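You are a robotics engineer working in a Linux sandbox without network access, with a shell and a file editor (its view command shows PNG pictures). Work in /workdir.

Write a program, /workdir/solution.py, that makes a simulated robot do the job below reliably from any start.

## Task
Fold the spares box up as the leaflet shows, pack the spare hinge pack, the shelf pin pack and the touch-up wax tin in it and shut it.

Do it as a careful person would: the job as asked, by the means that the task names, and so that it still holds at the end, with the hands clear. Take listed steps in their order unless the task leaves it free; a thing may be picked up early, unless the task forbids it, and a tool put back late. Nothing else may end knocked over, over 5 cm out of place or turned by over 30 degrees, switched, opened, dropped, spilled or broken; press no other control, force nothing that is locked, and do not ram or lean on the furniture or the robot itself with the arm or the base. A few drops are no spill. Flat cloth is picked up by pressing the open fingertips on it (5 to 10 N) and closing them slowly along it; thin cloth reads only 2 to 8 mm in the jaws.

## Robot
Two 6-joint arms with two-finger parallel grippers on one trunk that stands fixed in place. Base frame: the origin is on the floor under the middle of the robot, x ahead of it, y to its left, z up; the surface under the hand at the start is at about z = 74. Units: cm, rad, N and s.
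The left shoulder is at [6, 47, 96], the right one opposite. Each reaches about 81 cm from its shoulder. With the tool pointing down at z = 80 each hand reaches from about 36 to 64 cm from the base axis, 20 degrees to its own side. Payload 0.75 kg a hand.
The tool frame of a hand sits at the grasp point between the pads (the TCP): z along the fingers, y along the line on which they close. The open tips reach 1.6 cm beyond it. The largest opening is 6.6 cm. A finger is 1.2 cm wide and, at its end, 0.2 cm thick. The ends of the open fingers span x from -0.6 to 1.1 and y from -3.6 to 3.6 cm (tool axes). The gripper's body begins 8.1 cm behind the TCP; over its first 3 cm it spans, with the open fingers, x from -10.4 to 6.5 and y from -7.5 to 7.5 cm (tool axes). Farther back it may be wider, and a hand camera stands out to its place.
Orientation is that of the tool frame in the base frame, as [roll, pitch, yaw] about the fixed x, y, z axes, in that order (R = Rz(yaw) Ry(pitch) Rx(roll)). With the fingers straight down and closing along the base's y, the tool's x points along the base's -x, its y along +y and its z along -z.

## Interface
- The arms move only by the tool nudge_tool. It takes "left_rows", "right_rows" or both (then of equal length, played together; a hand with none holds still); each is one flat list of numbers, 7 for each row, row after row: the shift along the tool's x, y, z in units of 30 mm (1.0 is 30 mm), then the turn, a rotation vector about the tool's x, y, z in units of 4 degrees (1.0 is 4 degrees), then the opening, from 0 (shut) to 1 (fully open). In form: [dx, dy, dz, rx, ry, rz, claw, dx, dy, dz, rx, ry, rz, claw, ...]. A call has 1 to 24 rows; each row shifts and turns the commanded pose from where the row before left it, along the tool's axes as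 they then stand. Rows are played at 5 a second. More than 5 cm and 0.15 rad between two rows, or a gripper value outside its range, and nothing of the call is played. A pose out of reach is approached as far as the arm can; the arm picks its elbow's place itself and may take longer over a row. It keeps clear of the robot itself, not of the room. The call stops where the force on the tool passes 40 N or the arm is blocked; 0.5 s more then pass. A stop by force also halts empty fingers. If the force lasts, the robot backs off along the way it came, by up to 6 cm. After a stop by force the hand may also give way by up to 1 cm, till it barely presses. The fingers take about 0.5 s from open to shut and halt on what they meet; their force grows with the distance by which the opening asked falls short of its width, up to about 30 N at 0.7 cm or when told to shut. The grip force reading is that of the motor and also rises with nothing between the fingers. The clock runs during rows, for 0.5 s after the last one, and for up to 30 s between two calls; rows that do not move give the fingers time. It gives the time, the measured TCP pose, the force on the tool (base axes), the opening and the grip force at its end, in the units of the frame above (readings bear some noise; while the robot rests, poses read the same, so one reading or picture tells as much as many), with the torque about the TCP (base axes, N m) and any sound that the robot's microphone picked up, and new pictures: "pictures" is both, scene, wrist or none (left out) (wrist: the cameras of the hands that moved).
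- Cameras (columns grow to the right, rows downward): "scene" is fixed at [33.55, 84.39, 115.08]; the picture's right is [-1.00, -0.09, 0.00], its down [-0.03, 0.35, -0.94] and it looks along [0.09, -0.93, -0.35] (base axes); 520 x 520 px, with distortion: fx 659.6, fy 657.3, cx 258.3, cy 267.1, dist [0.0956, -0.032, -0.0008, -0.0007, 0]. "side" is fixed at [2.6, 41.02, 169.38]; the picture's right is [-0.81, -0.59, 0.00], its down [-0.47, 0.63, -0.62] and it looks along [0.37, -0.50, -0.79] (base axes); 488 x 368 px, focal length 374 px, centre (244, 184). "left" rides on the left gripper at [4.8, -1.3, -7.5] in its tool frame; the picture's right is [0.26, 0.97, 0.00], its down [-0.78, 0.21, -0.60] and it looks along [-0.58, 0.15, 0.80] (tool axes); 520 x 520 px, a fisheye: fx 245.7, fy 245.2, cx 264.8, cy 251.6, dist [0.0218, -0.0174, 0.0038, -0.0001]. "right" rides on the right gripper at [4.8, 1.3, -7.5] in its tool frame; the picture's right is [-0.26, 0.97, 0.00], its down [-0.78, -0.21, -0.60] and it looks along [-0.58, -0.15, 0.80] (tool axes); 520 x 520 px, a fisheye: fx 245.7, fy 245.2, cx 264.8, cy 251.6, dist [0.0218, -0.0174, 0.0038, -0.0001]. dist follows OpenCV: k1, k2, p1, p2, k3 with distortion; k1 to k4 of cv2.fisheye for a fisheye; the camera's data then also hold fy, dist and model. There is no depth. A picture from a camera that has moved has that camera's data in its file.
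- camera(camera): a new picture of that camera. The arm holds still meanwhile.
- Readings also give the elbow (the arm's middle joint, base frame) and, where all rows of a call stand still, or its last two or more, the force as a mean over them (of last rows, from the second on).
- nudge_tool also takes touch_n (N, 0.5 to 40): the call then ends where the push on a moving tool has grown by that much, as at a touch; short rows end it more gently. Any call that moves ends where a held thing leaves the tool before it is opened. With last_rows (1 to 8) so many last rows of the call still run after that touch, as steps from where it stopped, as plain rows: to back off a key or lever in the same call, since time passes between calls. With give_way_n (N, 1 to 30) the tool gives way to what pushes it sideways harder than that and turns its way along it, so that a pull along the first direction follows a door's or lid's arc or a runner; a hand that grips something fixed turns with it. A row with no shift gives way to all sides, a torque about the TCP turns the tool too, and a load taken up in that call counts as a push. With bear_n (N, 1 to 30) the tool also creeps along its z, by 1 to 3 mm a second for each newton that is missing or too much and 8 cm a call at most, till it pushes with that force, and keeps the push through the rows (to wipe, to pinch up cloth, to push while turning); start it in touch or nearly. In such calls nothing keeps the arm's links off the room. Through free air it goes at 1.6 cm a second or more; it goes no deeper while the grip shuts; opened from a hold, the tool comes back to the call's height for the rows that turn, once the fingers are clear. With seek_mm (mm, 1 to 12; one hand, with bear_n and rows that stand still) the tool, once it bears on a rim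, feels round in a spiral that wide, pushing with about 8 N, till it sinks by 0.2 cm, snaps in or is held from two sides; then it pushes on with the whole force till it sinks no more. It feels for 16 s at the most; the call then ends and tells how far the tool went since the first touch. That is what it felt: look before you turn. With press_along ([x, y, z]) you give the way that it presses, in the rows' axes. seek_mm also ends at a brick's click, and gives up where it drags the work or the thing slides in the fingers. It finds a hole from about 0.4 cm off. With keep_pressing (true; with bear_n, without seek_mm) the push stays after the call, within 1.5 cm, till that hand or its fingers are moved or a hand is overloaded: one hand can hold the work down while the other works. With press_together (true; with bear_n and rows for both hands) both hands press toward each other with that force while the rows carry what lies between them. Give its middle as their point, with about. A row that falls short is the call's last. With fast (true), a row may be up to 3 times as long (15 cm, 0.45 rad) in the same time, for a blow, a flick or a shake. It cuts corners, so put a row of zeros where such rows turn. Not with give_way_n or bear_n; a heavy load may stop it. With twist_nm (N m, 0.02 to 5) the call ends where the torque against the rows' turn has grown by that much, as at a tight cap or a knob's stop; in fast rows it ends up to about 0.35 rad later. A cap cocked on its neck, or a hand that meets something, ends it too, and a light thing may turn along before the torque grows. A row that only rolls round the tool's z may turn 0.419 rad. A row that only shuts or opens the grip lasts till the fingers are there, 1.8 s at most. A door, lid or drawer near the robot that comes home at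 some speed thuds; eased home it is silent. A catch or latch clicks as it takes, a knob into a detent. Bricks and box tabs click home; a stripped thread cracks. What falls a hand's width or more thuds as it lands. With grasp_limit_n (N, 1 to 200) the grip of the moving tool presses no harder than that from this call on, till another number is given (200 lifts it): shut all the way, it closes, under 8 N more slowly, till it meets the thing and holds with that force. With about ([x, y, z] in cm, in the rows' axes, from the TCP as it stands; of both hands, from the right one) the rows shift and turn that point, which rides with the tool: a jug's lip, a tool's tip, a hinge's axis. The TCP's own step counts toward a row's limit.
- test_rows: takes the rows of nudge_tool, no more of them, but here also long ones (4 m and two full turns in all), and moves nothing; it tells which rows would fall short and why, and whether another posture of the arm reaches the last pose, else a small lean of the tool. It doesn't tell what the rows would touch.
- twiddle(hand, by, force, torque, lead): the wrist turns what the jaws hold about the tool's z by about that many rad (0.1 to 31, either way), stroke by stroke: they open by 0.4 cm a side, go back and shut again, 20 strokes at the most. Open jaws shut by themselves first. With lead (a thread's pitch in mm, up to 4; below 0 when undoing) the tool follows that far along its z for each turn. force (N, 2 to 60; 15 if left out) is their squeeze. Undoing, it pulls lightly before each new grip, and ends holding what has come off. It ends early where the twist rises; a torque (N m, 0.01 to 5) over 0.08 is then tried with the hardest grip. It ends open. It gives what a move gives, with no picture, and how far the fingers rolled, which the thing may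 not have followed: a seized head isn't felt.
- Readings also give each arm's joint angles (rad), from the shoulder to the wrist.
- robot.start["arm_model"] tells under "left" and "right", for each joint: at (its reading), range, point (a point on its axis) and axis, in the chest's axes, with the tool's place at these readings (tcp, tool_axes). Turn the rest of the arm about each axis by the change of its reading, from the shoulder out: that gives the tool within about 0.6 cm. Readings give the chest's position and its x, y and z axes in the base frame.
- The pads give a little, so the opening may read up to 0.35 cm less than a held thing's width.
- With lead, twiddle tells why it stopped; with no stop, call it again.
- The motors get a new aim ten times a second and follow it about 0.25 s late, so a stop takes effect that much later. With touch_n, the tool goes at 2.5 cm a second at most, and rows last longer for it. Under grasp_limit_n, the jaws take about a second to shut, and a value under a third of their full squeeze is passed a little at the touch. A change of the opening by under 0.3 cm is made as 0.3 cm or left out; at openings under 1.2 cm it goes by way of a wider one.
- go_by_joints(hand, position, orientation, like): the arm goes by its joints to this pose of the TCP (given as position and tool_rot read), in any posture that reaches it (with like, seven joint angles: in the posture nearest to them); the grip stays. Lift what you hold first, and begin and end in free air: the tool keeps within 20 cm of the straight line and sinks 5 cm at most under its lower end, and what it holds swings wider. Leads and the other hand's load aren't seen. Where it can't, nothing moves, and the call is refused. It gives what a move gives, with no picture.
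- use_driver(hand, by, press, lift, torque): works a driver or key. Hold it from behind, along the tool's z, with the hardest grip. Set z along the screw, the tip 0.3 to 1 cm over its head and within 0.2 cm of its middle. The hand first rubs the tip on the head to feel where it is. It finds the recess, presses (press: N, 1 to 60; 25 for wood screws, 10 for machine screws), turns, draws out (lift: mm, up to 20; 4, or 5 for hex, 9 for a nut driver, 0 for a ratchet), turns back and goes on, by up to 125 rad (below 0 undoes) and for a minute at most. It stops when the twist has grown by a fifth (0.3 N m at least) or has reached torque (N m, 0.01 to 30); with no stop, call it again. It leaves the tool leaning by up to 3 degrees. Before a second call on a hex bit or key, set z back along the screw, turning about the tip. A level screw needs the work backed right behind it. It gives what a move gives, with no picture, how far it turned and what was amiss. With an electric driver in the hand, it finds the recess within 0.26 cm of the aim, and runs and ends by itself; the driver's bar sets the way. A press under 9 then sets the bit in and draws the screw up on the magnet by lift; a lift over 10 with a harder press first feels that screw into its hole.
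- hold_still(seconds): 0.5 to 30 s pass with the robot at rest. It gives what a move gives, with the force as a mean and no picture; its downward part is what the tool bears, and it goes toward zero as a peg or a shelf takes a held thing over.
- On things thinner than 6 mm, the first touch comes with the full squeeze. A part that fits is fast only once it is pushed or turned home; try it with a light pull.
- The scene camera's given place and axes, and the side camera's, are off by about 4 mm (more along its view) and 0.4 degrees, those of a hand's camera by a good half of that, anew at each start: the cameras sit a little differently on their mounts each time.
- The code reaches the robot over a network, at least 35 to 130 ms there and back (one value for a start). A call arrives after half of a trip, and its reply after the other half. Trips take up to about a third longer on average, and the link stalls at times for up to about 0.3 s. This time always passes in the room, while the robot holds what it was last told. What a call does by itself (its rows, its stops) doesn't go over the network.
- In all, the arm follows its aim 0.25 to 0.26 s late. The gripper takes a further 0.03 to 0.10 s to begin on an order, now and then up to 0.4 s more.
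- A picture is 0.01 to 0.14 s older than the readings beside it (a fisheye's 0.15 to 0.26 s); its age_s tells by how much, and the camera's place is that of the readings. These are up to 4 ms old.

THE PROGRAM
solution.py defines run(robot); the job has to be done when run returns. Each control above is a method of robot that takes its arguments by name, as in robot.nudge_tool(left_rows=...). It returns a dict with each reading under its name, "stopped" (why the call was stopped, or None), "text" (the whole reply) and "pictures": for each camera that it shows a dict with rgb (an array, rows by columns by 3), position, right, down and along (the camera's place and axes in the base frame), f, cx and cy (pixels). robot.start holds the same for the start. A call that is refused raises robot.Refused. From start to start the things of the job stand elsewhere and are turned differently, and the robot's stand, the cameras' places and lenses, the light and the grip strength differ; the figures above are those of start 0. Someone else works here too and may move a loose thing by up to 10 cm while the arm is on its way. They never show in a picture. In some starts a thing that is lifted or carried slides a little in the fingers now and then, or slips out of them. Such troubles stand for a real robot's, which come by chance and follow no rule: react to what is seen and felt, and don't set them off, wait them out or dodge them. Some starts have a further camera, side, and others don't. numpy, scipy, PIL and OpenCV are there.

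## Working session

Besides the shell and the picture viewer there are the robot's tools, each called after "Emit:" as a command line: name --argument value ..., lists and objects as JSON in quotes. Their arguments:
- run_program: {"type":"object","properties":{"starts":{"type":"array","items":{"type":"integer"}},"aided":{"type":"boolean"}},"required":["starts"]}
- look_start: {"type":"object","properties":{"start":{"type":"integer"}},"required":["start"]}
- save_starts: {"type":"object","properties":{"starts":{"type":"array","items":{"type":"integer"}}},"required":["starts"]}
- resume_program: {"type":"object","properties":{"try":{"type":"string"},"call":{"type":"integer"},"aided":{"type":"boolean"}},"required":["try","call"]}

Start 0 reads:
time_s: 0.0
left_position: [28.56, -3.22, 94.3]
left_tool_rot: [3.124, -0.007, 3.136]
left_force: [-0.6, 0.1, 0.7]
left_torque: [-0.03, -0.04, -0.04]
left_grip_width: 6.6
left_grip_force: 0.1
left_joint angles: [1.148, 0.787, 0.0, 0.738, 0.0, 1.635, 1.141]
left_elbow: [16.4, 23.8, 112.9]
right_position: [26.37, -39.33, 105.29]
right_tool_rot: [-3.138, -0.009, -3.14]
right_force: [0.1, -0.5, 0.1]
right_torque: [0.02, 0.03, 0.0]
right_grip_width: 6.6
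right_grip_force: 0.1
right_joint angles: [0.36, -0.461, 0.0, 2.04, 0.0, 1.573, 0.358]
right_elbow: [-1.49, -49.8, 125.5]
chest position: [0.0, -0.01, 95.99]
chest axes: [[1.0, 0.0, 0.0], [0.0, 1.0, 0.0], [0.0, 0.0, 1.0]]
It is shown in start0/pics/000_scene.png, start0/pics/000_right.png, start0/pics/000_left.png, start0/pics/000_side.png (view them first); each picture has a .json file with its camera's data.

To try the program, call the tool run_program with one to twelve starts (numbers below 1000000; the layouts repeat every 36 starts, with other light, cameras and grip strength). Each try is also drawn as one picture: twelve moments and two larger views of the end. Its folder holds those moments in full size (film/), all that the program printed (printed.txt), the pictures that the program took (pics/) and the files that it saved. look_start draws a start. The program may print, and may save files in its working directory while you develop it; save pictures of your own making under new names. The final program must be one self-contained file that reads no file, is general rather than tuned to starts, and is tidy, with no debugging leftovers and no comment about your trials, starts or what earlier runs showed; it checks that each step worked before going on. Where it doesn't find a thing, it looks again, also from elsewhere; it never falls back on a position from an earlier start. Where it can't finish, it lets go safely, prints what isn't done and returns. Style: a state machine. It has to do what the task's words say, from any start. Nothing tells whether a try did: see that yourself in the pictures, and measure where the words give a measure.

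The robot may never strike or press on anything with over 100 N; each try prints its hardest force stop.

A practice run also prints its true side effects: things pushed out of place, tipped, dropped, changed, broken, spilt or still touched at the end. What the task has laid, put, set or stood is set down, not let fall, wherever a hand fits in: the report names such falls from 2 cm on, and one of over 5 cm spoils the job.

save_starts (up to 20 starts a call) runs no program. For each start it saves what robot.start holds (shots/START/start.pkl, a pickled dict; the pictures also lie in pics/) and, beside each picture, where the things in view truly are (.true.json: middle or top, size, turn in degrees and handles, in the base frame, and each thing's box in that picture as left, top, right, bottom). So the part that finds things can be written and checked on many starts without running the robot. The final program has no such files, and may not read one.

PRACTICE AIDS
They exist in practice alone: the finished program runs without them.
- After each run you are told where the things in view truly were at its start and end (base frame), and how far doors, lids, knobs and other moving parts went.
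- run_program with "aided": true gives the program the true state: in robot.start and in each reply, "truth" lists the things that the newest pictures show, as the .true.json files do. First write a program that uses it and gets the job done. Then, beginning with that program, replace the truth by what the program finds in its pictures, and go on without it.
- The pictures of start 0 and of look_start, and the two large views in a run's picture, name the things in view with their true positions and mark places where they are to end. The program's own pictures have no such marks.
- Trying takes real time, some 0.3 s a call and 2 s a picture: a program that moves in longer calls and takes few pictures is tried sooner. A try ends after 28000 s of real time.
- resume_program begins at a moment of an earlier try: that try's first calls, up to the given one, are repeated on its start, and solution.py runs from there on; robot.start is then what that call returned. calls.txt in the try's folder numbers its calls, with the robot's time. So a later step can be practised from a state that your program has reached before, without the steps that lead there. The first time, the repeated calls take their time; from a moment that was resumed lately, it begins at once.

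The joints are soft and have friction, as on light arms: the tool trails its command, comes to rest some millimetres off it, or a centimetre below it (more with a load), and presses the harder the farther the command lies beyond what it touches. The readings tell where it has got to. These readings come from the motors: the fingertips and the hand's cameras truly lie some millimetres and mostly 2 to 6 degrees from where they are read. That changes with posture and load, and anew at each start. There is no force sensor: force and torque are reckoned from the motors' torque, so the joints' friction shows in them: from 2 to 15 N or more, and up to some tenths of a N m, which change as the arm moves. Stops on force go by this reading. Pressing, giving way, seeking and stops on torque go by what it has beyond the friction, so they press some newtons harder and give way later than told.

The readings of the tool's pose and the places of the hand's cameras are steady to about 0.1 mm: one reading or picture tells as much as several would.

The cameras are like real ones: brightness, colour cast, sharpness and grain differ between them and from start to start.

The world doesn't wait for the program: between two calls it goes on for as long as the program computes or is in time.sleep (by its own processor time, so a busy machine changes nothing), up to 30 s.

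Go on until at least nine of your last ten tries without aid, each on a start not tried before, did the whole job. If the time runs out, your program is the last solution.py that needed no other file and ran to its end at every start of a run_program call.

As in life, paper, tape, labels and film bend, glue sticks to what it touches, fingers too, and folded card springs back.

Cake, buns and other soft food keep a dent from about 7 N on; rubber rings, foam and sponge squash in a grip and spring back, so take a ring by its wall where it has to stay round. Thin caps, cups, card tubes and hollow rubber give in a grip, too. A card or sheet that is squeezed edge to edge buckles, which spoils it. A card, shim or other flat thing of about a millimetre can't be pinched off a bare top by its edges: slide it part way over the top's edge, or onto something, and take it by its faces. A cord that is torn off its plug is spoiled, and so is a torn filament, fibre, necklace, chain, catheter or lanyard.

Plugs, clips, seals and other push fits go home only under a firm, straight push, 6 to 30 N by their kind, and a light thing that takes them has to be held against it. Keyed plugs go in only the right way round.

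```bash
cd /workdir; ls -laR . | head -60; cat start0/pics/*.json | head -150; nproc; python3 -V
```

```text
.:
total 16
drwxr-xr-x  4 agent agent 4096 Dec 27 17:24 .
drwxr-xr-x 22 root  root  4096 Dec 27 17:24 ..
drwxr-xr-x  2 agent agent 4096 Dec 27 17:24 pics
drwxr-xr-x  3 agent agent 4096 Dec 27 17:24 start0

./pics:
total 8
drwxr-xr-x 2 agent agent 4096 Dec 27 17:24 .
drwxr-xr-x 4 agent agent 4096 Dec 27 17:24 ..

./start0:
total 12
drwxr-xr-x 3 agent agent 4096 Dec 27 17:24 .
drwxr-xr-x 4 agent agent 4096 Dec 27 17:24 ..
drwxr-xr-x 2 agent agent 4096 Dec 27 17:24 pics

./start0/pics:
total 1424
drwxr-xr-x 2 agent agent   4096 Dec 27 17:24 .
drwxr-xr-x 3 agent agent   4096 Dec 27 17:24 ..
-rw-r--r-- 1 agent agent    272 Jan  1  1970 000_left.json
-rw-r--r-- 1 agent agent 416798 Jan  1  1970 000_left.png
-rw-r--r-- 1 agent agent    276 Jan  1  1970 000_right.json
-rw-r--r-- 1 agent agent 299099 Jan  1  1970 000_right.png
-rw-r--r-- 1 agent agent    275 Jan  1  1970 000_scene.json
-rw-r--r-- 1 agent agent 398299 Jan  1  1970 000_scene.png
-rw-r--r-- 1 agent agent    193 Jan  1  1970 000_side.json
-rw-r--r-- 1 agent agent 308982 Jan  1  1970 000_side.png
{"position": [23.8, -4.71, 101.82], "right": [-0.2491, 0.9683, 0.0179], "down": [0.7818, 0.1902, 0.5938], "along": [0.5716, 0.1619, -0.8044], "f": 245.7, "cx": 264.8, "cy": 251.6, "fy": 245.2, "dist": [0.0218, -0.0174, 0.0038, -0.0001], "model": "fisheye", "age_s": 0.208}{"position": [21.68, -38.02, 112.79], "right": [0.2555, 0.9667, -0.0067], "down": [0.7817, -0.2026, 0.5897], "along": [0.5689, -0.1559, -0.8075], "f": 245.7, "cx": 264.8, "cy": 251.6, "fy": 245.2, "dist": [0.0218, -0.0174, 0.0038, -0.0001], "model": "fisheye", "age_s": 0.205}{"position": [33.55, 84.39, 115.08], "right": [-0.9958, -0.0915, 0.0], "down":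 [-0.0318, 0.3463, -0.9376], "along": [0.0857, -0.9337, -0.3478], "f": 659.6, "cx": 258.3, "cy": 267.1, "fy": 657.3, "dist": [0.0956, -0.032, -0.0008, -0.0007, 0], "model": "radial", "age_s": 0.11}{"position": [2.6, 41.02, 169.38], "right": [-0.8055, -0.5926, 0.0], "down": [-0.466, 0.6335, -0.6177], "along": [0.366, -0.4976, -0.7864], "f": 373.5, "cx": 244.0, "cy": 184.0, "age_s": 0.108}2
Python 3.13.15
```

View /workdir/start0/pics/000_scene.png

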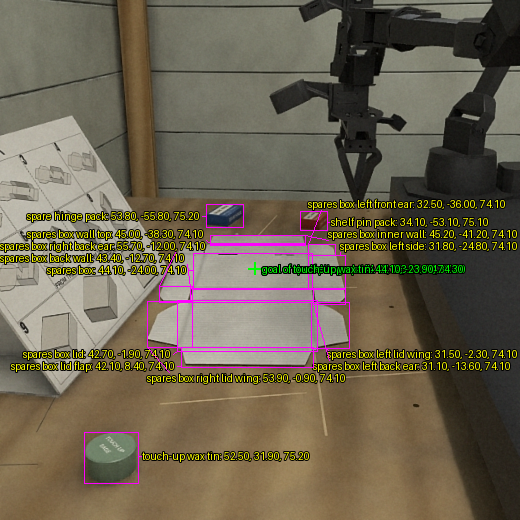

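View /workdir/start0/pics/000_left.png

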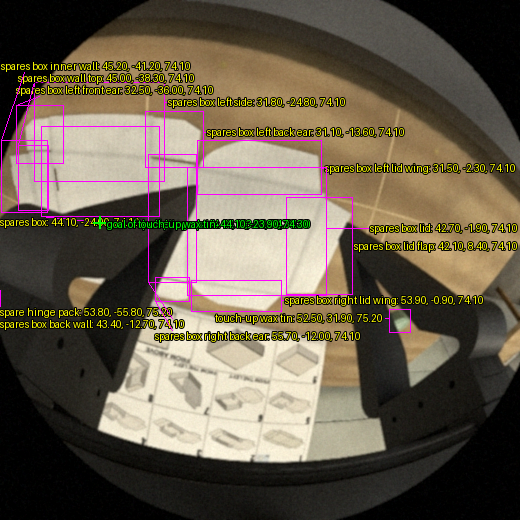

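View /workdir/start0/pics/000_right.png

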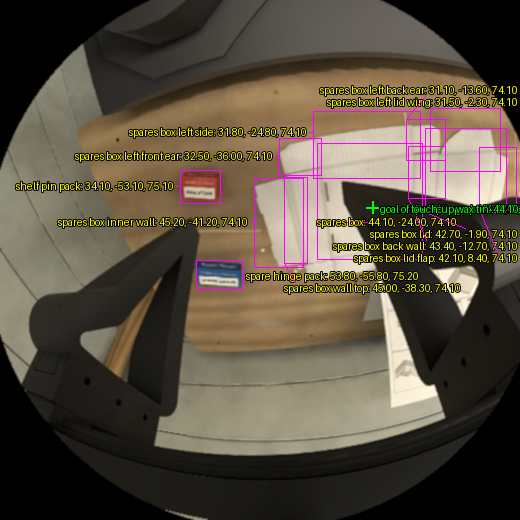

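View /workdir/start0/pics/000_side.png

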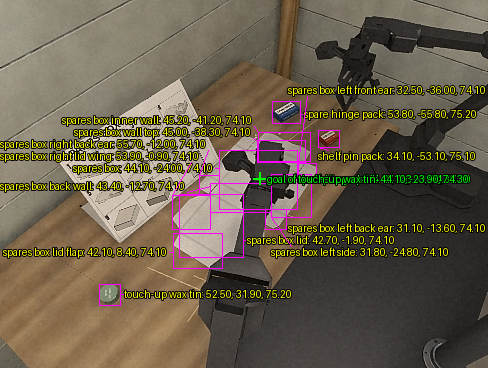

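Emit:
save_starts --starts '[0,1,2,3,4,5,6,7,8,9,10,11,12,13,14,15,16,17,18,19]'

```text
shots/0: start.pkl, pics/000_scene.true.json, pics/000_right.true.json, pics/000_left.true.json, pics/000_side.true.json
shots/1: start.pkl, pics/000_scene.true.json, pics/000_right.true.json, pics/000_left.true.json, pics/000_side.true.json
shots/2: start.pkl, pics/000_scene.true.json, pics/000_right.true.json, pics/000_left.true.json, pics/000_side.true.json
shots/3: start.pkl, pics/000_scene.true.json, pics/000_right.true.json, pics/000_left.true.json, pics/000_side.true.json
shots/4: start.pkl, pics/000_scene.true.json, pics/000_right.true.json, pics/000_left.true.json, pics/000_side.true.json
shots/5: start.pkl, pics/000_scene.true.json, pics/000_right.true.json, pics/000_left.true.json, pics/000_side.true.json
shots/6: start.pkl, pics/000_scene.true.json, pics/000_right.true.json, pics/000_left.true.json, pics/000_side.true.json
shots/7: start.pkl, pics/000_scene.true.json, pics/000_right.true.json, pics/000_left.true.json, pics/000_side.true.json
shots/8: start.pkl, pics/000_scene.true.json, pics/000_right.true.json, pics/000_left.true.json, pics/000_side.true.json
shots/9: start.pkl, pics/000_scene.true.json, pics/000_right.true.json, pics/000_left.true.json, pics/000_side.true.json
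shots/10: start.pkl, pics/000_scene.true.json, pics/000_right.true.json, pics/000_left.true.json, pics/000_side.true.json
shots/11: start.pkl, pics/000_scene.true.json, pics/000_right.true.json, pics/000_left.true.json, pics/000_side.true.json
shots/12: start.pkl, pics/000_scene.true.json, pics/000_right.true.json, pics/000_left.true.json, pics/000_side.true.json
shots/13: start.pkl, pics/000_scene.true.json, pics/000_right.true.json, pics/000_left.true.json, pics/000_side.true.json
shots/14: start.pkl, pics/000_scene.true.json, pics/000_right.true.json, pics/000_left.true.json, pics/000_side.true.json
shots/15: start.pkl, pics/000_scene.true.json, pics/000_right.true.json, pics/000_left.true.json, pics/000_side.true.json
shots/16: start.pkl, pics/000_scene.true.json, pics/000_right.true.json, pics/000_left.true.json, pics/000_side.true.json
shots/17: start.pkl, pics/000_scene.true.json, pics/000_right.true.json, pics/000_left.true.json, pics/000_side.true.json
shots/18: start.pkl, pics/000_scene.true.json, pics/000_right.true.json, pics/000_left.true.json, pics/000_side.true.json
shots/19: start.pkl, pics/000_scene.true.json, pics/000_right.true.json, pics/000_left.true.json, pics/000_side.true.json
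```

Emit:
save_starts --starts '[20,21,22,23,24,25,26,27,28,29,30,31,32,33,34,35]'

```text
shots/20: start.pkl, pics/000_scene.true.json, pics/000_right.true.json, pics/000_left.true.json, pics/000_side.true.json
shots/21: start.pkl, pics/000_scene.true.json, pics/000_right.true.json, pics/000_left.true.json, pics/000_side.true.json
shots/22: start.pkl, pics/000_scene.true.json, pics/000_right.true.json, pics/000_left.true.json, pics/000_side.true.json
shots/23: start.pkl, pics/000_scene.true.json, pics/000_right.true.json, pics/000_left.true.json, pics/000_side.true.json
shots/24: start.pkl, pics/000_scene.true.json, pics/000_right.true.json, pics/000_left.true.json, pics/000_side.true.json
shots/25: start.pkl, pics/000_scene.true.json, pics/000_right.true.json, pics/000_left.true.json, pics/000_side.true.json
shots/26: start.pkl, pics/000_scene.true.json, pics/000_right.true.json, pics/000_left.true.json, pics/000_side.true.json
shots/27: start.pkl, pics/000_scene.true.json, pics/000_right.true.json, pics/000_left.true.json, pics/000_side.true.json
shots/28: start.pkl, pics/000_scene.true.json, pics/000_right.true.json, pics/000_left.true.json, pics/000_side.true.json
shots/29: start.pkl, pics/000_scene.true.json, pics/000_right.true.json, pics/000_left.true.json, pics/000_side.true.json
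shots/30: start.pkl, pics/000_scene.true.json, pics/000_right.true.json, pics/000_left.true.json, pics/000_side.true.json
shots/31: start.pkl, pics/000_scene.true.json, pics/000_right.true.json, pics/000_left.true.json, pics/000_side.true.json
shots/32: start.pkl, pics/000_scene.true.json, pics/000_right.true.json, pics/000_left.true.json, pics/000_side.true.json
shots/33: start.pkl, pics/000_scene.true.json, pics/000_right.true.json, pics/000_left.true.json, pics/000_side.true.json
shots/34: start.pkl, pics/000_scene.true.json, pics/000_right.true.json, pics/000_left.true.json, pics/000_side.true.json
shots/35: start.pkl, pics/000_scene.true.json, pics/000_right.true.json, pics/000_left.true.json, pics/000_side.true.json
```

```bash
cd /workdir; ls shots/0 shots/0/pics; cat shots/0/pics/000_scene.true.json; echo; python3 -c "
import pickle
d=pickle.load(open('shots/0/start.pkl','rb'))
for k,v in d.items():
    if k=='pictures':
        for c,p in v.items(): print(c,{a:(b if a!='rgb' else b.shape) for a,b in p.items()})
    else: print(k,':',v)
"; pip list 2>/dev/null; free -g
```

```text
shots/0:
pics
start.pkl

shots/0/pics:
000_left.json
000_left.png
000_left.true.json
000_right.json
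000_right.png
000_right.true.json
000_scene.json
000_scene.png
000_scene.true.json
000_side.json
000_side.png
000_side.true.json
{"time_s": 0.0, "things": [{"name": "spares box", "centre": [44.1, -24.0, 74.1], "size": [19.3, 17.3, 0.3], "yaw": 4.0, "tilt": 0, "foot_top_z": [74.0, 74.3], "box": [193, 253, 312, 289]}, {"name": "spare hinge pack", "centre": [53.8, -55.8, 75.2], "size": [9.5, 5.0, 2.4], "yaw": -104.0, "tilt": 0, "foot_top_z": [74.0, 76.4], "box": [206, 204, 243, 227]}, {"name": "spares box inside", "top": [44.1, -23.9, 74.3], "size": [16.6, 13.6], "yaw": 4.0}, {"name": "shelf pin pack", "centre": [34.1, -53.1, 75.1], "size": [6.0, 4.2, 2.2], "yaw": -107.0, "tilt": 0, "foot_top_z": [74.0, 76.2], "box": [300, 211, 327, 230]}, {"name": "touch-up wax tin", "centre": [52.5, 31.9, 75.2], "size": [4.8, 4.8, 2.4], "yaw": 135.0, "tilt": 0, "foot_top_z": [74.0, 76.4], "box": [84, 432, 138, 483]}, {"name": "spares box left lid wing", "centre": [31.5, -2.3, 74.1], "handles": [[29.8, -1.2, 74.1]], "moves": "turns", "axis": [-0.06, 1.0, 0.0], "pivot": [33.5, -2.5, 74.1], "now": 0.0, "shut_open": [90.0, 0.0], "box": [311, 302, 349, 348]}, {"name": "spares box left back ear", "centre": [31.1, -13.6, 74.1], "handles": [[32.0, -11.2, 74.1]], "moves": "turns", "axis": [1.0, 0.06, 0.0], "pivot": [31.2, -16.5, 74.1], "now": 0.0, "shut_open": [90.0, 0.0], "box": [313, 288, 345, 304]}, {"name": "spares box lid", "centre": [42.7, -1.9, 74.1], "moves": "turns", "axis": [1.0, 0.06, 0.0], "pivot": [43.2, -10.1, 74.1], "now": 0.0, "shut_open": [90.0, 0.0], "box": [177, 300, 317, 351]}, {"name": "spares box back wall", "centre": [43.4, -12.7, 74.1], "moves": "turns", "axis": [1.0, 0.06, 0.0], "pivot": [43.6, -15.4, 74.1], "now": -0.0, "shut_open": [90.0, 0.0], "box": [190, 288, 313, 302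]}, {"name": "spares box lid flap", "centre": [42.1, 8.4, 74.1], "handles": [[42.0, 9.9, 74.1]], "moves": "turns", "axis": [1.0, 0.06, 0.0], "pivot": [42.2, 6.2, 74.1], "now": 0.0, "shut_open": [90.0, 0.0], "box": [181, 347, 313, 367]}, {"name": "spares box left side", "centre": [31.8, -24.8, 74.1], "moves": "turns", "axis": [-0.06, 1.0, 0.0], "pivot": [34.5, -24.6, 74.1], "now": 0.0, "shut_open": [90.0, 0.0], "box": [308, 255, 345, 289]}, {"name": "spares box left front ear", "centre": [32.5, -36.0, 74.1], "handles": [[33.7, -38.2, 74.1]], "moves": "turns", "axis": [-1.0, -0.06, 0.0], "pivot": [32.3, -33.1, 74.1], "now": -0.0, "shut_open": [90.0, 0.0], "box": [308, 244, 335, 255]}, {"name": "spares box right lid wing", "centre": [53.9, -0.9, 74.1], "handles": [[55.5, 0.4, 74.1]], "moves": "turns", "axis": [0.06, -1.0, 0.0], "pivot": [51.9, -1.4, 74.1], "now": 0.0, "shut_open": [90.0, 0.0], "box": [147, 301, 192, 347]}, {"name": "spares box right back ear", "centre": [55.7, -12.0, 74.1], "handles": [[55.1, -9.8, 74.1]], "moves": "turns", "axis": [1.0, 0.06, 0.0], "pivot": [55.9, -14.9, 74.1], "now": 0.0, "shut_open": [90.0, 0.0], "box": [159, 286, 192, 302]}, {"name": "spares box wall top", "centre": [45.0, -38.3, 74.1], "moves": "turns", "axis": [-1.0, -0.06, 0.0], "pivot": [45.0, -38.0, 74.1], "now": -0.0, "shut_open": [90.0, 0.0], "box": [210, 243, 305, 245]}, {"name": "spares box inner wall", "centre": [45.2, -41.2, 74.1], "handles": [[45.3, -43.1, 74.1]], "moves": "turns", "axis": [-1.0, -0.06, 0.0], "pivot": [45.0, -38.6, 74.1], "now": -0.0, "shut_open": [90.0, 0.0], "box": [210, 235, 305, 244]}]}
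stopped : None
text : time_s: 0.0
left_position: [28.56, -3.22, 94.3]
left_tool_rot: [3.124, -0.007, 3.136]
left_force: [-0.6, 0.1, 0.7]
left_torque: [-0.03, -0.04, -0.04]
left_grip_width: 6.6
left_grip_force: 0.1
left_joint angles: [1.148, 0.787, 0.0, 0.738, 0.0, 1.635, 1.141]
left_elbow: [16.4, 23.8, 112.9]
right_position: [26.37, -39.33, 105.29]
right_tool_rot: [-3.138, -0.009, -3.14]
right_force: [0.1, -0.5, 0.1]
right_torque: [0.02, 0.03, 0.0]
right_grip_width: 6.6
right_grip_force: 0.1
right_joint angles: [0.36, -0.461, 0.0, 2.04, 0.0, 1.573, 0.358]
right_elbow: [-1.49, -49.8, 125.5]
chest position: [0.0, -0.01, 95.99]
chest axes: [[1.0, 0.0, 0.0], [0.0, 1.0, 0.0], [0.0, 0.0, 1.0]]
time_s : 0.0
left_position : [28.56, -3.22, 94.3]
left_tool_rot : [3.124, -0.007, 3.136]
left_force : [-0.6, 0.1, 0.7]
left_torque : [-0.03, -0.04, -0.04]
left_grip_width : 6.6
left_grip_force : 0.1
left_joint angles : [1.148, 0.787, 0.0, 0.738, 0.0, 1.635, 1.141]
left_elbow : [16.4, 23.8, 112.9]
right_position : [26.37, -39.33, 105.29]
right_tool_rot : [-3.138, -0.009, -3.14]
right_force : [0.1, -0.5, 0.1]
right_torque : [0.02, 0.03, 0.0]
right_grip_width : 6.6
right_grip_force : 0.1
right_joint angles : [0.36, -0.461, 0.0, 2.04, 0.0, 1.573, 0.358]
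right_elbow : [-1.49, -49.8, 125.5]
chest position : [0.0, -0.01, 95.99]
chest axes : [[1.0, 0.0, 0.0], [0.0, 1.0, 0.0], [0.0, 0.0, 1.0]]
scene {'position': array([ 33.55,  84.39, 115.08]), 'right': array([-0.9958, -0.0915,  0.    ]), 'down': array([-0.0318,  0.3463, -0.9376]), 'along': array([ 0.0857, -0.9337, -0.3478]), 'f': 659.6, 'cx': 258.3, 'cy': 267.1, 'fy': 657.3, 'dist': array([ 0.0956, -0.032 , -0.0008, -0.0007,  0.    ]), 'model': 'radial', 'age_s': 0.11, 'rgb': (520, 520, 3)}
right {'position': array([ 21.68, -38.02, 112.79]), 'right': array([ 0.2555,  0.9667, -0.0067]), 'down': array([ 0.7817, -0.2026,  0.5897]), 'along': array([ 0.5689, -0.1559, -0.8075]), 'f': 245.7, 'cx': 264.8, 'cy': 251.6, 'fy': 245.2, 'dist': array([ 0.0218, -0.0174,  0.0038, -0.0001]), 'model': 'fisheye', 'age_s': 0.205, 'rgb': (520, 520, 3)}
left {'position': array([ 23.8 ,  -4.71, 101.82]), 'right': array([-0.2491,  0.9683,  0.0179]), 'down': array([0.7818, 0.1902, 0.5938]), 'along': array([ 0.5716,  0.1619, -0.8044]), 'f': 245.7, 'cx': 264.8, 'cy': 251.6, 'fy': 245.2, 'dist': array([ 0.0218, -0.0174,  0.0038, -0.0001]), 'model': 'fisheye', 'age_s': 0.208, 'rgb': (520, 520, 3)}
side {'position': array([  2.6 ,  41.02, 169.38]), 'right': array([-0.8055, -0.5926,  0.    ]), 'down': array([-0.466 ,  0.6335, -0.6177]), 'along': array([ 0.366 , -0.4976, -0.7864]), 'f': 373.5, 'cx': 244.0, 'cy': 184.0, 'age_s': 0.108, 'rgb': (368, 488, 3)}
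arm_model : {'left': {'at': [1.14843, 0.78802, 0.0, 0.73793, 0.00035, 1.6352, 1.14214], 'range': [[-3.05433, 3.05433], [-1.81514, 1.22173], [0.0, 0.0], [0.03491, 3.10669], [-3.05433, 3.05433], [-1.8326, 2.19911], [-3.05433, 3.05433]], 'point': [[6.0, 47.0, -4.8], [6.0, 47.0, 0.0], [6.0, 47.0, 0.0], [16.44, 23.77, 16.94], [24.63, 5.54, 17.83], [28.72, -3.57, 18.28], [28.63, -3.38, 7.81]], 'axis': [[0.0, 0.0, -1.0], [0.9122, 0.4098, 0.0], [0.0, 0.0, 0.0], [0.9122, 0.4098, 0.0], [-0.4094, 0.9112, -0.0449], [0.9122, 0.4098, -0.0004], [0.0083, -0.0176, 0.9998]], 'slides': [False, False, False, False, False, False, False], 'tcp': [28.56, -3.22, -1.69], 'tool_axes': [[-1.0, 0.0055, 0.0076], [0.0056, 0.9998, 0.0176], [-0.0075, 0.0176, -0.9998]]}, 'right': {'at': [0.35971, -0.46147, 0.0, 2.04099, 0.0007, 1.57289, 0.35709], 'range': [[-3.05433, 3.05433], [-1.81514, 1.22173], [0.0, 0.0], [0.03491, 3.10669], [-3.05433, 3.05433], [-1.8326, 2.19911], [-3.05433, 3.05433]], 'point': [[6.0, -47.0, -4.8], [6.0, -47.0, 0.0], [6.0, -47.0, 0.0], [-1.51, -49.83, 29.51], [17.21, -42.79, 29.34], [26.57, -39.27, 29.26], [26.46, -39.3, 18.78]], 'axis': [[0.0, 0.0, 1.0], [-0.352, 0.936, 0.0], [0.0, 0.0, 0.0], [-0.352, 0.936, 0.0], [0.936, 0.352, -0.0086], [-0.352, 0.936, 0.0007], [-0.0103, -0.0031, -0.9999]], 'slides': [False, False, False, False, False, False, False], 'tcp': [26.37, -39.33, 9.28], 'tool_axes': [[-1.0, -0.0018, 0.0095], [-0.0018, 1.0, -0.0031], [-0.0095, -0.0031, -1.0]]}}
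               total        used        free      shared  buff/cache   available
Mem:               3           0           3           0           0           3
Swap:              0           0           0
```

```bash
cd /workdir; mkdir -p tools v; cat > tools/mont.py <<'E'
import sys
from PIL import Image, ImageDraw
def mont(files,out,cols=3,size=None,labels=None):
    ims=[Image.open(f).convert('RGB') if isinstance(f,str) else f for f in files]
    if size: ims=[i.resize((size,int(size*i.height/i.width)),Image.LANCZOS) for i in ims]
    w=max(i.width for i in ims);h=max(i.height for i in ims)
    rows=(len(ims)+cols-1)//cols
    M=Image.new('RGB',(w*cols,h*rows))
    for k,i in enumerate(ims):
        i=i.copy()
        l=labels[k] if labels else (files[k] if isinstance(files[k],str) else '')
        ImageDraw.Draw(i).text((2,2),l[-45:],fill=(255,255,0))
        M.paste(i,((k%cols)*w,(k//cols)*h))
    M.save(out)
if __name__=='__main__':
    mont(sys.argv[4:],sys.argv[1],int(sys.argv[2]),int(sys.argv[3]) or None)
E
python3 tools/mont.py v/a.png 4 400 $(for i in 0 1 2 3 4 5 6 7 8 9 10 11; do echo shots/$i/pics/000_scene.png; done)
python3 tools/mont.py v/b.png 4 400 $(for i in 0 1 2 3 4 5 6 7 8 9 10 11; do echo shots/$i/pics/000_side.png; done)
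python3 -c "
import json,glob,pickle
for s in range(36):
    T={}
    for f in glob.glob(f'shots/{s}/pics/*.true.json'):
        for t in json.load(open(f))['things']: T[t['name']]=t
    d=pickle.load(open(f'shots/{s}/start.pkl','rb'))
    print(s,[(n[:9],t['centre'][:2],t['size'],t['yaw']) for n,t in T.items() if 'size' in t and 'centre' in t], d['pictures']['scene']['position'],d['chest position'])
"
```

```text
0 [('spares bo', [44.1, -24.0], [19.3, 17.3, 0.3], 4.0), ('spare hin', [53.8, -55.8], [9.5, 5.0, 2.4], -104.0), ('shelf pin', [34.1, -53.1], [6.0, 4.2, 2.2], -107.0), ('touch-up ', [52.5, 31.9], [4.8, 4.8, 2.4], 135.0)] [ 33.55  84.39 115.08] [0.0, -0.01, 95.99]
1 [('spares bo', [33.0, 1.0], [19.3, 17.3, 0.3], 14.0), ('spare hin', [36.8, -39.1], [9.5, 5.0, 2.4], -2.0), ('shelf pin', [39.2, -27.0], [6.0, 4.2, 2.2], 11.0), ('touch-up ', [54.0, 29.0], [4.8, 4.8, 2.4], 139.0), ('box leafl', [60.7, -1.7], [42.0, 19.3, 26.5], -88.0)] [-13.67  -1.31 149.31] [-0.01, 0.01, 95.99]
2 [('spares bo', [32.0, -4.3], [19.3, 17.3, 0.3], -6.0), ('spare hin', [53.2, -35.4], [9.5, 5.0, 2.4], 42.0), ('shelf pin', [33.8, -33.3], [6.0, 4.2, 2.2], 161.0), ('touch-up ', [40.3, 37.0], [4.8, 4.8, 2.4], -53.0)] [ 60.51  89.   110.38] [0.01, 0.0, 96.0]
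3 [('spares bo', [50.4, -1.0], [19.3, 17.3, 0.3], 5.0), ('spare hin', [38.2, -29.8], [9.5, 5.0, 2.4], -70.0), ('shelf pin', [32.3, -16.8], [6.0, 4.2, 2.2], 3.0), ('touch-up ', [31.9, 44.7], [4.8, 4.8, 2.4], -160.0)] [ 17.31  91.53 127.88] [-0.01, -0.01, 96.01]
4 [('spares bo', [34.7, -12.6], [19.3, 17.3, 0.3], 13.0), ('spare hin', [55.5, -26.3], [9.5, 5.0, 2.4], -150.0), ('shelf pin', [36.3, -41.3], [6.0, 4.2, 2.2], 8.0), ('touch-up ', [41.0, 42.0], [4.8, 4.8, 2.4], 34.0)] [ 10.88 -85.48 110.63] [-0.0, 0.0, 96.0]
5 [('spares bo', [47.3, -6.1], [19.3, 17.3, 0.3], 7.0), ('spare hin', [57.7, -39.7], [9.5, 5.0, 2.4], 174.0), ('shelf pin', [34.4, -34.7], [6.0, 4.2, 2.2], 51.0), ('touch-up ', [41.1, 36.7], [4.8, 4.8, 2.4], -119.0)] [  7.35  80.25 122.74] [-0.02, 0.0, 95.99]
6 [('spares bo', [40.1, -3.1], [19.3, 17.3, 0.3], 17.0), ('spare hin', [52.4, -29.7], [9.5, 5.0, 2.4], 24.0), ('shelf pin', [44.9, -39.8], [6.0, 4.2, 2.2], -51.0), ('touch-up ', [44.0, 44.4], [4.8, 4.8, 2.4], -38.0)] [ 22.21 -81.86 128.91] [0.01, -0.01, 96.01]
7 [('spares bo', [34.6, -13.9], [19.3, 17.3, 0.3], -22.0), ('spare hin', [56.7, -31.4], [9.5, 5.0, 2.4], 109.0), ('shelf pin', [42.3, -39.5], [6.0, 4.2, 2.2], 160.0), ('touch-up ', [48.3, 37.5], [4.8, 4.8, 2.4], 95.0)] [  6.98 111.58 139.17] [-0.0, 0.0, 96.0]
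8 [('spares bo', [46.5, 1.7], [19.3, 17.3, 0.3], -6.0), ('spare hin', [51.1, -41.1], [9.5, 5.0, 2.4], 150.0), ('shelf pin', [29.6, -24.0], [6.0, 4.2, 2.2], 142.0), ('touch-up ', [33.1, 43.2], [4.8, 4.8, 2.4], 168.0)] [  5.61  85.71 125.57] [-0.01, 0.01, 96.01]
9 [('spares bo', [44.3, -9.2], [19.3, 17.3, 0.3], 7.0), ('spare hin', [33.2, -31.2], [9.5, 5.0, 2.4], 90.0), ('shelf pin', [60.0, -34.9], [6.0, 4.2, 2.2], -13.0), ('touch-up ', [47.9, 37.9], [4.8, 4.8, 2.4], -25.0)] [ 10.66  90.65 115.42] [-0.0, 0.0, 95.99]
10 [('spares bo', [44.3, -11.0], [19.3, 17.3, 0.3], 19.0), ('spare hin', [67.2, -35.3], [9.5, 5.0, 2.4], -145.0), ('shelf pin', [40.3, -42.5], [6.0, 4.2, 2.2], 70.0), ('touch-up ', [52.2, 31.3], [4.8, 4.8, 2.4], -49.0)] [-30.81  43.98 123.1 ] [0.01, -0.01, 96.0]
11 [('spares bo', [38.6, -20.7], [19.3, 17.3, 0.3], 32.0), ('spare hin', [33.2, -43.0], [9.5, 5.0, 2.4], 150.0), ('shelf pin', [38.9, -53.3], [6.0, 4.2, 2.2], 82.0), ('touch-up ', [29.4, 23.5], [4.8, 4.8, 2.4], 34.0)] [  1.06 -93.42 120.4 ] [-0.01, -0.0, 96.0]
12 [('spares bo', [36.3, -12.0], [19.3, 17.3, 0.3], 1.0), ('spare hin', [52.5, -31.2], [9.5, 5.0, 2.4], 58.0), ('shelf pin', [34.6, -37.8], [6.0, 4.2, 2.2], -33.0), ('touch-up ', [53.1, 34.8], [4.8, 4.8, 2.4], -87.0)] [  9.72 -85.27 106.22] [-0.01, 0.01, 96.0]
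13 [('spares bo', [43.3, -8.9], [19.3, 17.3, 0.3], 15.0), ('spare hin', [54.2, -34.3], [9.5, 5.0, 2.4], 38.0), ('shelf pin', [30.1, -32.2], [6.0, 4.2, 2.2], 115.0), ('touch-up ', [41.2, 35.4], [4.8, 4.8, 2.4], 143.0)] [ 13.6  -87.49 105.89] [0.02, 0.0, 96.0]
14 [('spares bo', [29.4, -15.1], [19.3, 17.3, 0.3], -12.0), ('spare hin', [31.3, -45.2], [9.5, 5.0, 2.4], -39.0), ('shelf pin', [44.6, -35.2], [6.0, 4.2, 2.2], -19.0), ('touch-up ', [27.9, 33.7], [4.8, 4.8, 2.4], -158.0)] [ 58.99 -88.51 119.4 ] [-0.01, 0.0, 96.01]
15 [('spares bo', [41.2, -15.9], [19.3, 17.3, 0.3], 25.0), ('spare hin', [54.2, -40.2], [9.5, 5.0, 2.4], -63.0), ('shelf pin', [30.0, -42.4], [6.0, 4.2, 2.2], 71.0), ('touch-up ', [48.4, 27.4], [4.8, 4.8, 2.4], 35.0)] [  9.61 -83.89 125.09] [0.0, 0.0, 95.99]
16 [('spares bo', [37.0, -13.6], [19.3, 17.3, 0.3], -10.0), ('spare hin', [35.1, -39.8], [9.5, 5.0, 2.4], 116.0), ('shelf pin', [52.8, -31.7], [6.0, 4.2, 2.2], 153.0), ('touch-up ', [32.9, 26.7], [4.8, 4.8, 2.4], -63.0)] [ 32.59  80.22 125.43] [-0.01, -0.02, 96.0]
17 [('spares bo', [41.3, -3.6], [19.3, 17.3, 0.3], -9.0), ('spare hin', [61.0, -34.5], [9.5, 5.0, 2.4], -5.0), ('shelf pin', [45.0, -40.3], [6.0, 4.2, 2.2], -68.0), ('touch-up ', [36.6, 37.4], [4.8, 4.8, 2.4], -105.0)] [ 32.78  87.98 124.94] [0.01, 0.0, 96.01]
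18 [('spares bo', [36.7, -9.2], [19.3, 17.3, 0.3], 9.0), ('spare hin', [49.9, -36.2], [9.5, 5.0, 2.4], -118.0), ('shelf pin', [30.2, -35.1], [6.0, 4.2, 2.2], 154.0), ('touch-up ', [39.2, 42.9], [4.8, 4.8, 2.4], -127.0)] [ 23.29  93.74 107.82] [0.0, -0.0, 96.0]
19 [('spares bo', [40.7, -16.9], [19.3, 17.3, 0.3], -8.0), ('spare hin', [59.2, -48.0], [9.5, 5.0, 2.4], -142.0), ('shelf pin', [63.5, -34.4], [6.0, 4.2, 2.2], -111.0), ('touch-up ', [38.8, 38.4], [4.8, 4.8, 2.4], -74.0)] [ 34.61  86.72 129.53] [-0.02, -0.01, 96.0]
20 [('spares bo', [45.5, -1.0], [19.3, 17.3, 0.3], -179.0), ('spare hin', [74.0, -42.7], [9.5, 5.0, 2.4], 28.0), ('shelf pin', [33.3, -40.6], [6.0, 4.2, 2.2], 68.0), ('touch-up ', [40.3, 36.6], [4.8, 4.8, 2.4], -94.0)] [  1.08 -88.13 122.27] [0.01, -0.0, 96.0]
21 [('spares bo', [43.3, -15.3], [19.3, 17.3, 0.3], 0.0), ('spare hin', [41.5, -50.3], [9.5, 5.0, 2.4], -21.0), ('shelf pin', [64.9, -24.6], [6.0, 4.2, 2.2], -37.0), ('touch-up ', [32.6, 30.1], [4.8, 4.8, 2.4], -53.0)] [ 32.46  86.15 109.57] [-0.01, -0.01, 96.0]
22 [('spares bo', [32.3, 0.8], [19.3, 17.3, 0.3], 7.0), ('spare hin', [55.3, -32.1], [9.5, 5.0, 2.4], 63.0), ('shelf pin', [36.8, -28.2], [6.0, 4.2, 2.2], 85.0), ('touch-up ', [47.7, 35.8], [4.8, 4.8, 2.4], 12.0)] [ 39.8   92.53 109.88] [0.0, 0.01, 96.01]
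23 [('spares bo', [34.3, -10.2], [19.3, 17.3, 0.3], -25.0), ('spare hin', [51.5, -36.9], [9.5, 5.0, 2.4], -121.0), ('shelf pin', [36.0, -37.3], [6.0, 4.2, 2.2], 76.0), ('touch-up ', [37.8, 32.5], [4.8, 4.8, 2.4], 141.0)] [ -1.57 -79.44 126.21] [0.0, -0.01, 95.99]
24 [('spares bo', [35.6, -7.6], [19.3, 17.3, 0.3], -4.0), ('spare hin', [59.3, -30.2], [9.5, 5.0, 2.4], -140.0), ('shelf pin', [38.6, -55.0], [6.0, 4.2, 2.2], 3.0), ('touch-up ', [46.1, 37.6], [4.8, 4.8, 2.4], -54.0)] [-12.87  -0.82 150.27] [-0.01, -0.01, 96.01]
25 [('spares bo', [39.7, -10.0], [19.3, 17.3, 0.3], 2.0), ('spare hin', [57.3, -30.9], [9.5, 5.0, 2.4], -109.0), ('shelf pin', [33.1, -39.2], [6.0, 4.2, 2.2], -139.0), ('touch-up ', [39.7, 35.8], [4.8, 4.8, 2.4], -72.0)] [  2.38  78.06 126.72] [0.02, -0.0, 96.01]
26 [('spares bo', [41.3, -7.9], [19.3, 17.3, 0.3], -6.0), ('spare hin', [65.9, -29.5], [9.5, 5.0, 2.4], -57.0), ('shelf pin', [45.3, -33.3], [6.0, 4.2, 2.2], 172.0), ('touch-up ', [31.9, 32.6], [4.8, 4.8, 2.4], 162.0)] [  4.07  79.66 128.43] [-0.01, -0.02, 96.0]
27 [('spares bo', [40.8, 0.4], [19.3, 17.3, 0.3], -4.0), ('spare hin', [48.2, -32.6], [9.5, 5.0, 2.4], -168.0), ('shelf pin', [29.2, -29.3], [6.0, 4.2, 2.2], -116.0), ('touch-up ', [56.6, 37.1], [4.8, 4.8, 2.4], -66.0)] [ 20.38 -78.56 121.72] [-0.0, -0.02, 96.01]
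28 [('spares bo', [35.5, -9.3], [19.3, 17.3, 0.3], -4.0), ('spare hin', [50.3, -45.3], [9.5, 5.0, 2.4], 134.0), ('shelf pin', [30.2, -36.9], [6.0, 4.2, 2.2], -112.0), ('touch-up ', [58.2, 34.5], [4.8, 4.8, 2.4], 99.0)] [ 38.75 123.16 111.73] [-0.01, 0.01, 95.98]
29 [('spares bo', [37.7, -8.2], [19.3, 17.3, 0.3], 24.0), ('spare hin', [42.0, -37.6], [9.5, 5.0, 2.4], -15.0), ('shelf pin', [36.9, -47.5], [6.0, 4.2, 2.2], -21.0), ('touch-up ', [57.3, 35.6], [4.8, 4.8, 2.4], -146.0)] [  4.23 -88.93 125.46] [0.01, 0.0, 96.0]
30 [('spares bo', [28.9, -13.2], [19.3, 17.3, 0.3], 13.0), ('spare hin', [55.8, -29.8], [9.5, 5.0, 2.4], -98.0), ('shelf pin', [34.2, -43.8], [6.0, 4.2, 2.2], 70.0), ('touch-up ', [33.7, 39.0], [4.8, 4.8, 2.4], 102.0)] [ 38.8   89.3  114.52] [0.0, 0.01, 95.99]
31 [('spares bo', [40.2, -14.3], [19.3, 17.3, 0.3], 22.0), ('spare hin', [41.9, -41.9], [9.5, 5.0, 2.4], 178.0), ('shelf pin', [28.8, -44.1], [6.0, 4.2, 2.2], 62.0), ('touch-up ', [45.2, 26.3], [4.8, 4.8, 2.4], -97.0)] [  8.09  74.16 124.96] [0.01, -0.02, 96.01]
32 [('spares bo', [34.8, -5.7], [19.3, 17.3, 0.3], -2.0), ('spare hin', [48.5, -26.9], [9.5, 5.0, 2.4], 116.0), ('shelf pin', [37.5, -36.5], [6.0, 4.2, 2.2], -5.0), ('touch-up ', [33.1, 34.0], [4.8, 4.8, 2.4], -14.0)] [  1.33 -77.13 125.36] [-0.0, 0.0, 96.01]
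33 [('spares bo', [39.3, -18.6], [19.3, 17.3, 0.3], -22.0), ('spare hin', [48.6, -56.2], [9.5, 5.0, 2.4], 52.0), ('shelf pin', [33.6, -41.7], [6.0, 4.2, 2.2], -19.0), ('touch-up ', [37.3, 23.2], [4.8, 4.8, 2.4], -111.0)] [  7.66 -97.72 128.04] [0.01, 0.01, 96.0]
34 [('spares bo', [39.0, 7.9], [19.3, 17.3, 0.3], 25.0), ('spare hin', [36.0, -34.0], [9.5, 5.0, 2.4], 92.0), ('shelf pin', [45.8, -21.3], [6.0, 4.2, 2.2], -100.0), ('touch-up ', [48.7, 35.1], [4.8, 4.8, 2.4], -59.0)] [ 45.09  90.61 119.23] [-0.0, 0.01, 96.01]
35 [('spares bo', [37.0, -6.8], [19.3, 17.3, 0.3], -10.0), ('spare hin', [43.9, -41.1], [9.5, 5.0, 2.4], -14.0), ('shelf pin', [34.0, -39.6], [6.0, 4.2, 2.2], -86.0), ('touch-up ', [58.3, 32.4], [4.8, 4.8, 2.4], 144.0)] [  7.4  -85.71 121.7 ] [0.01, 0.01, 95.99]
```

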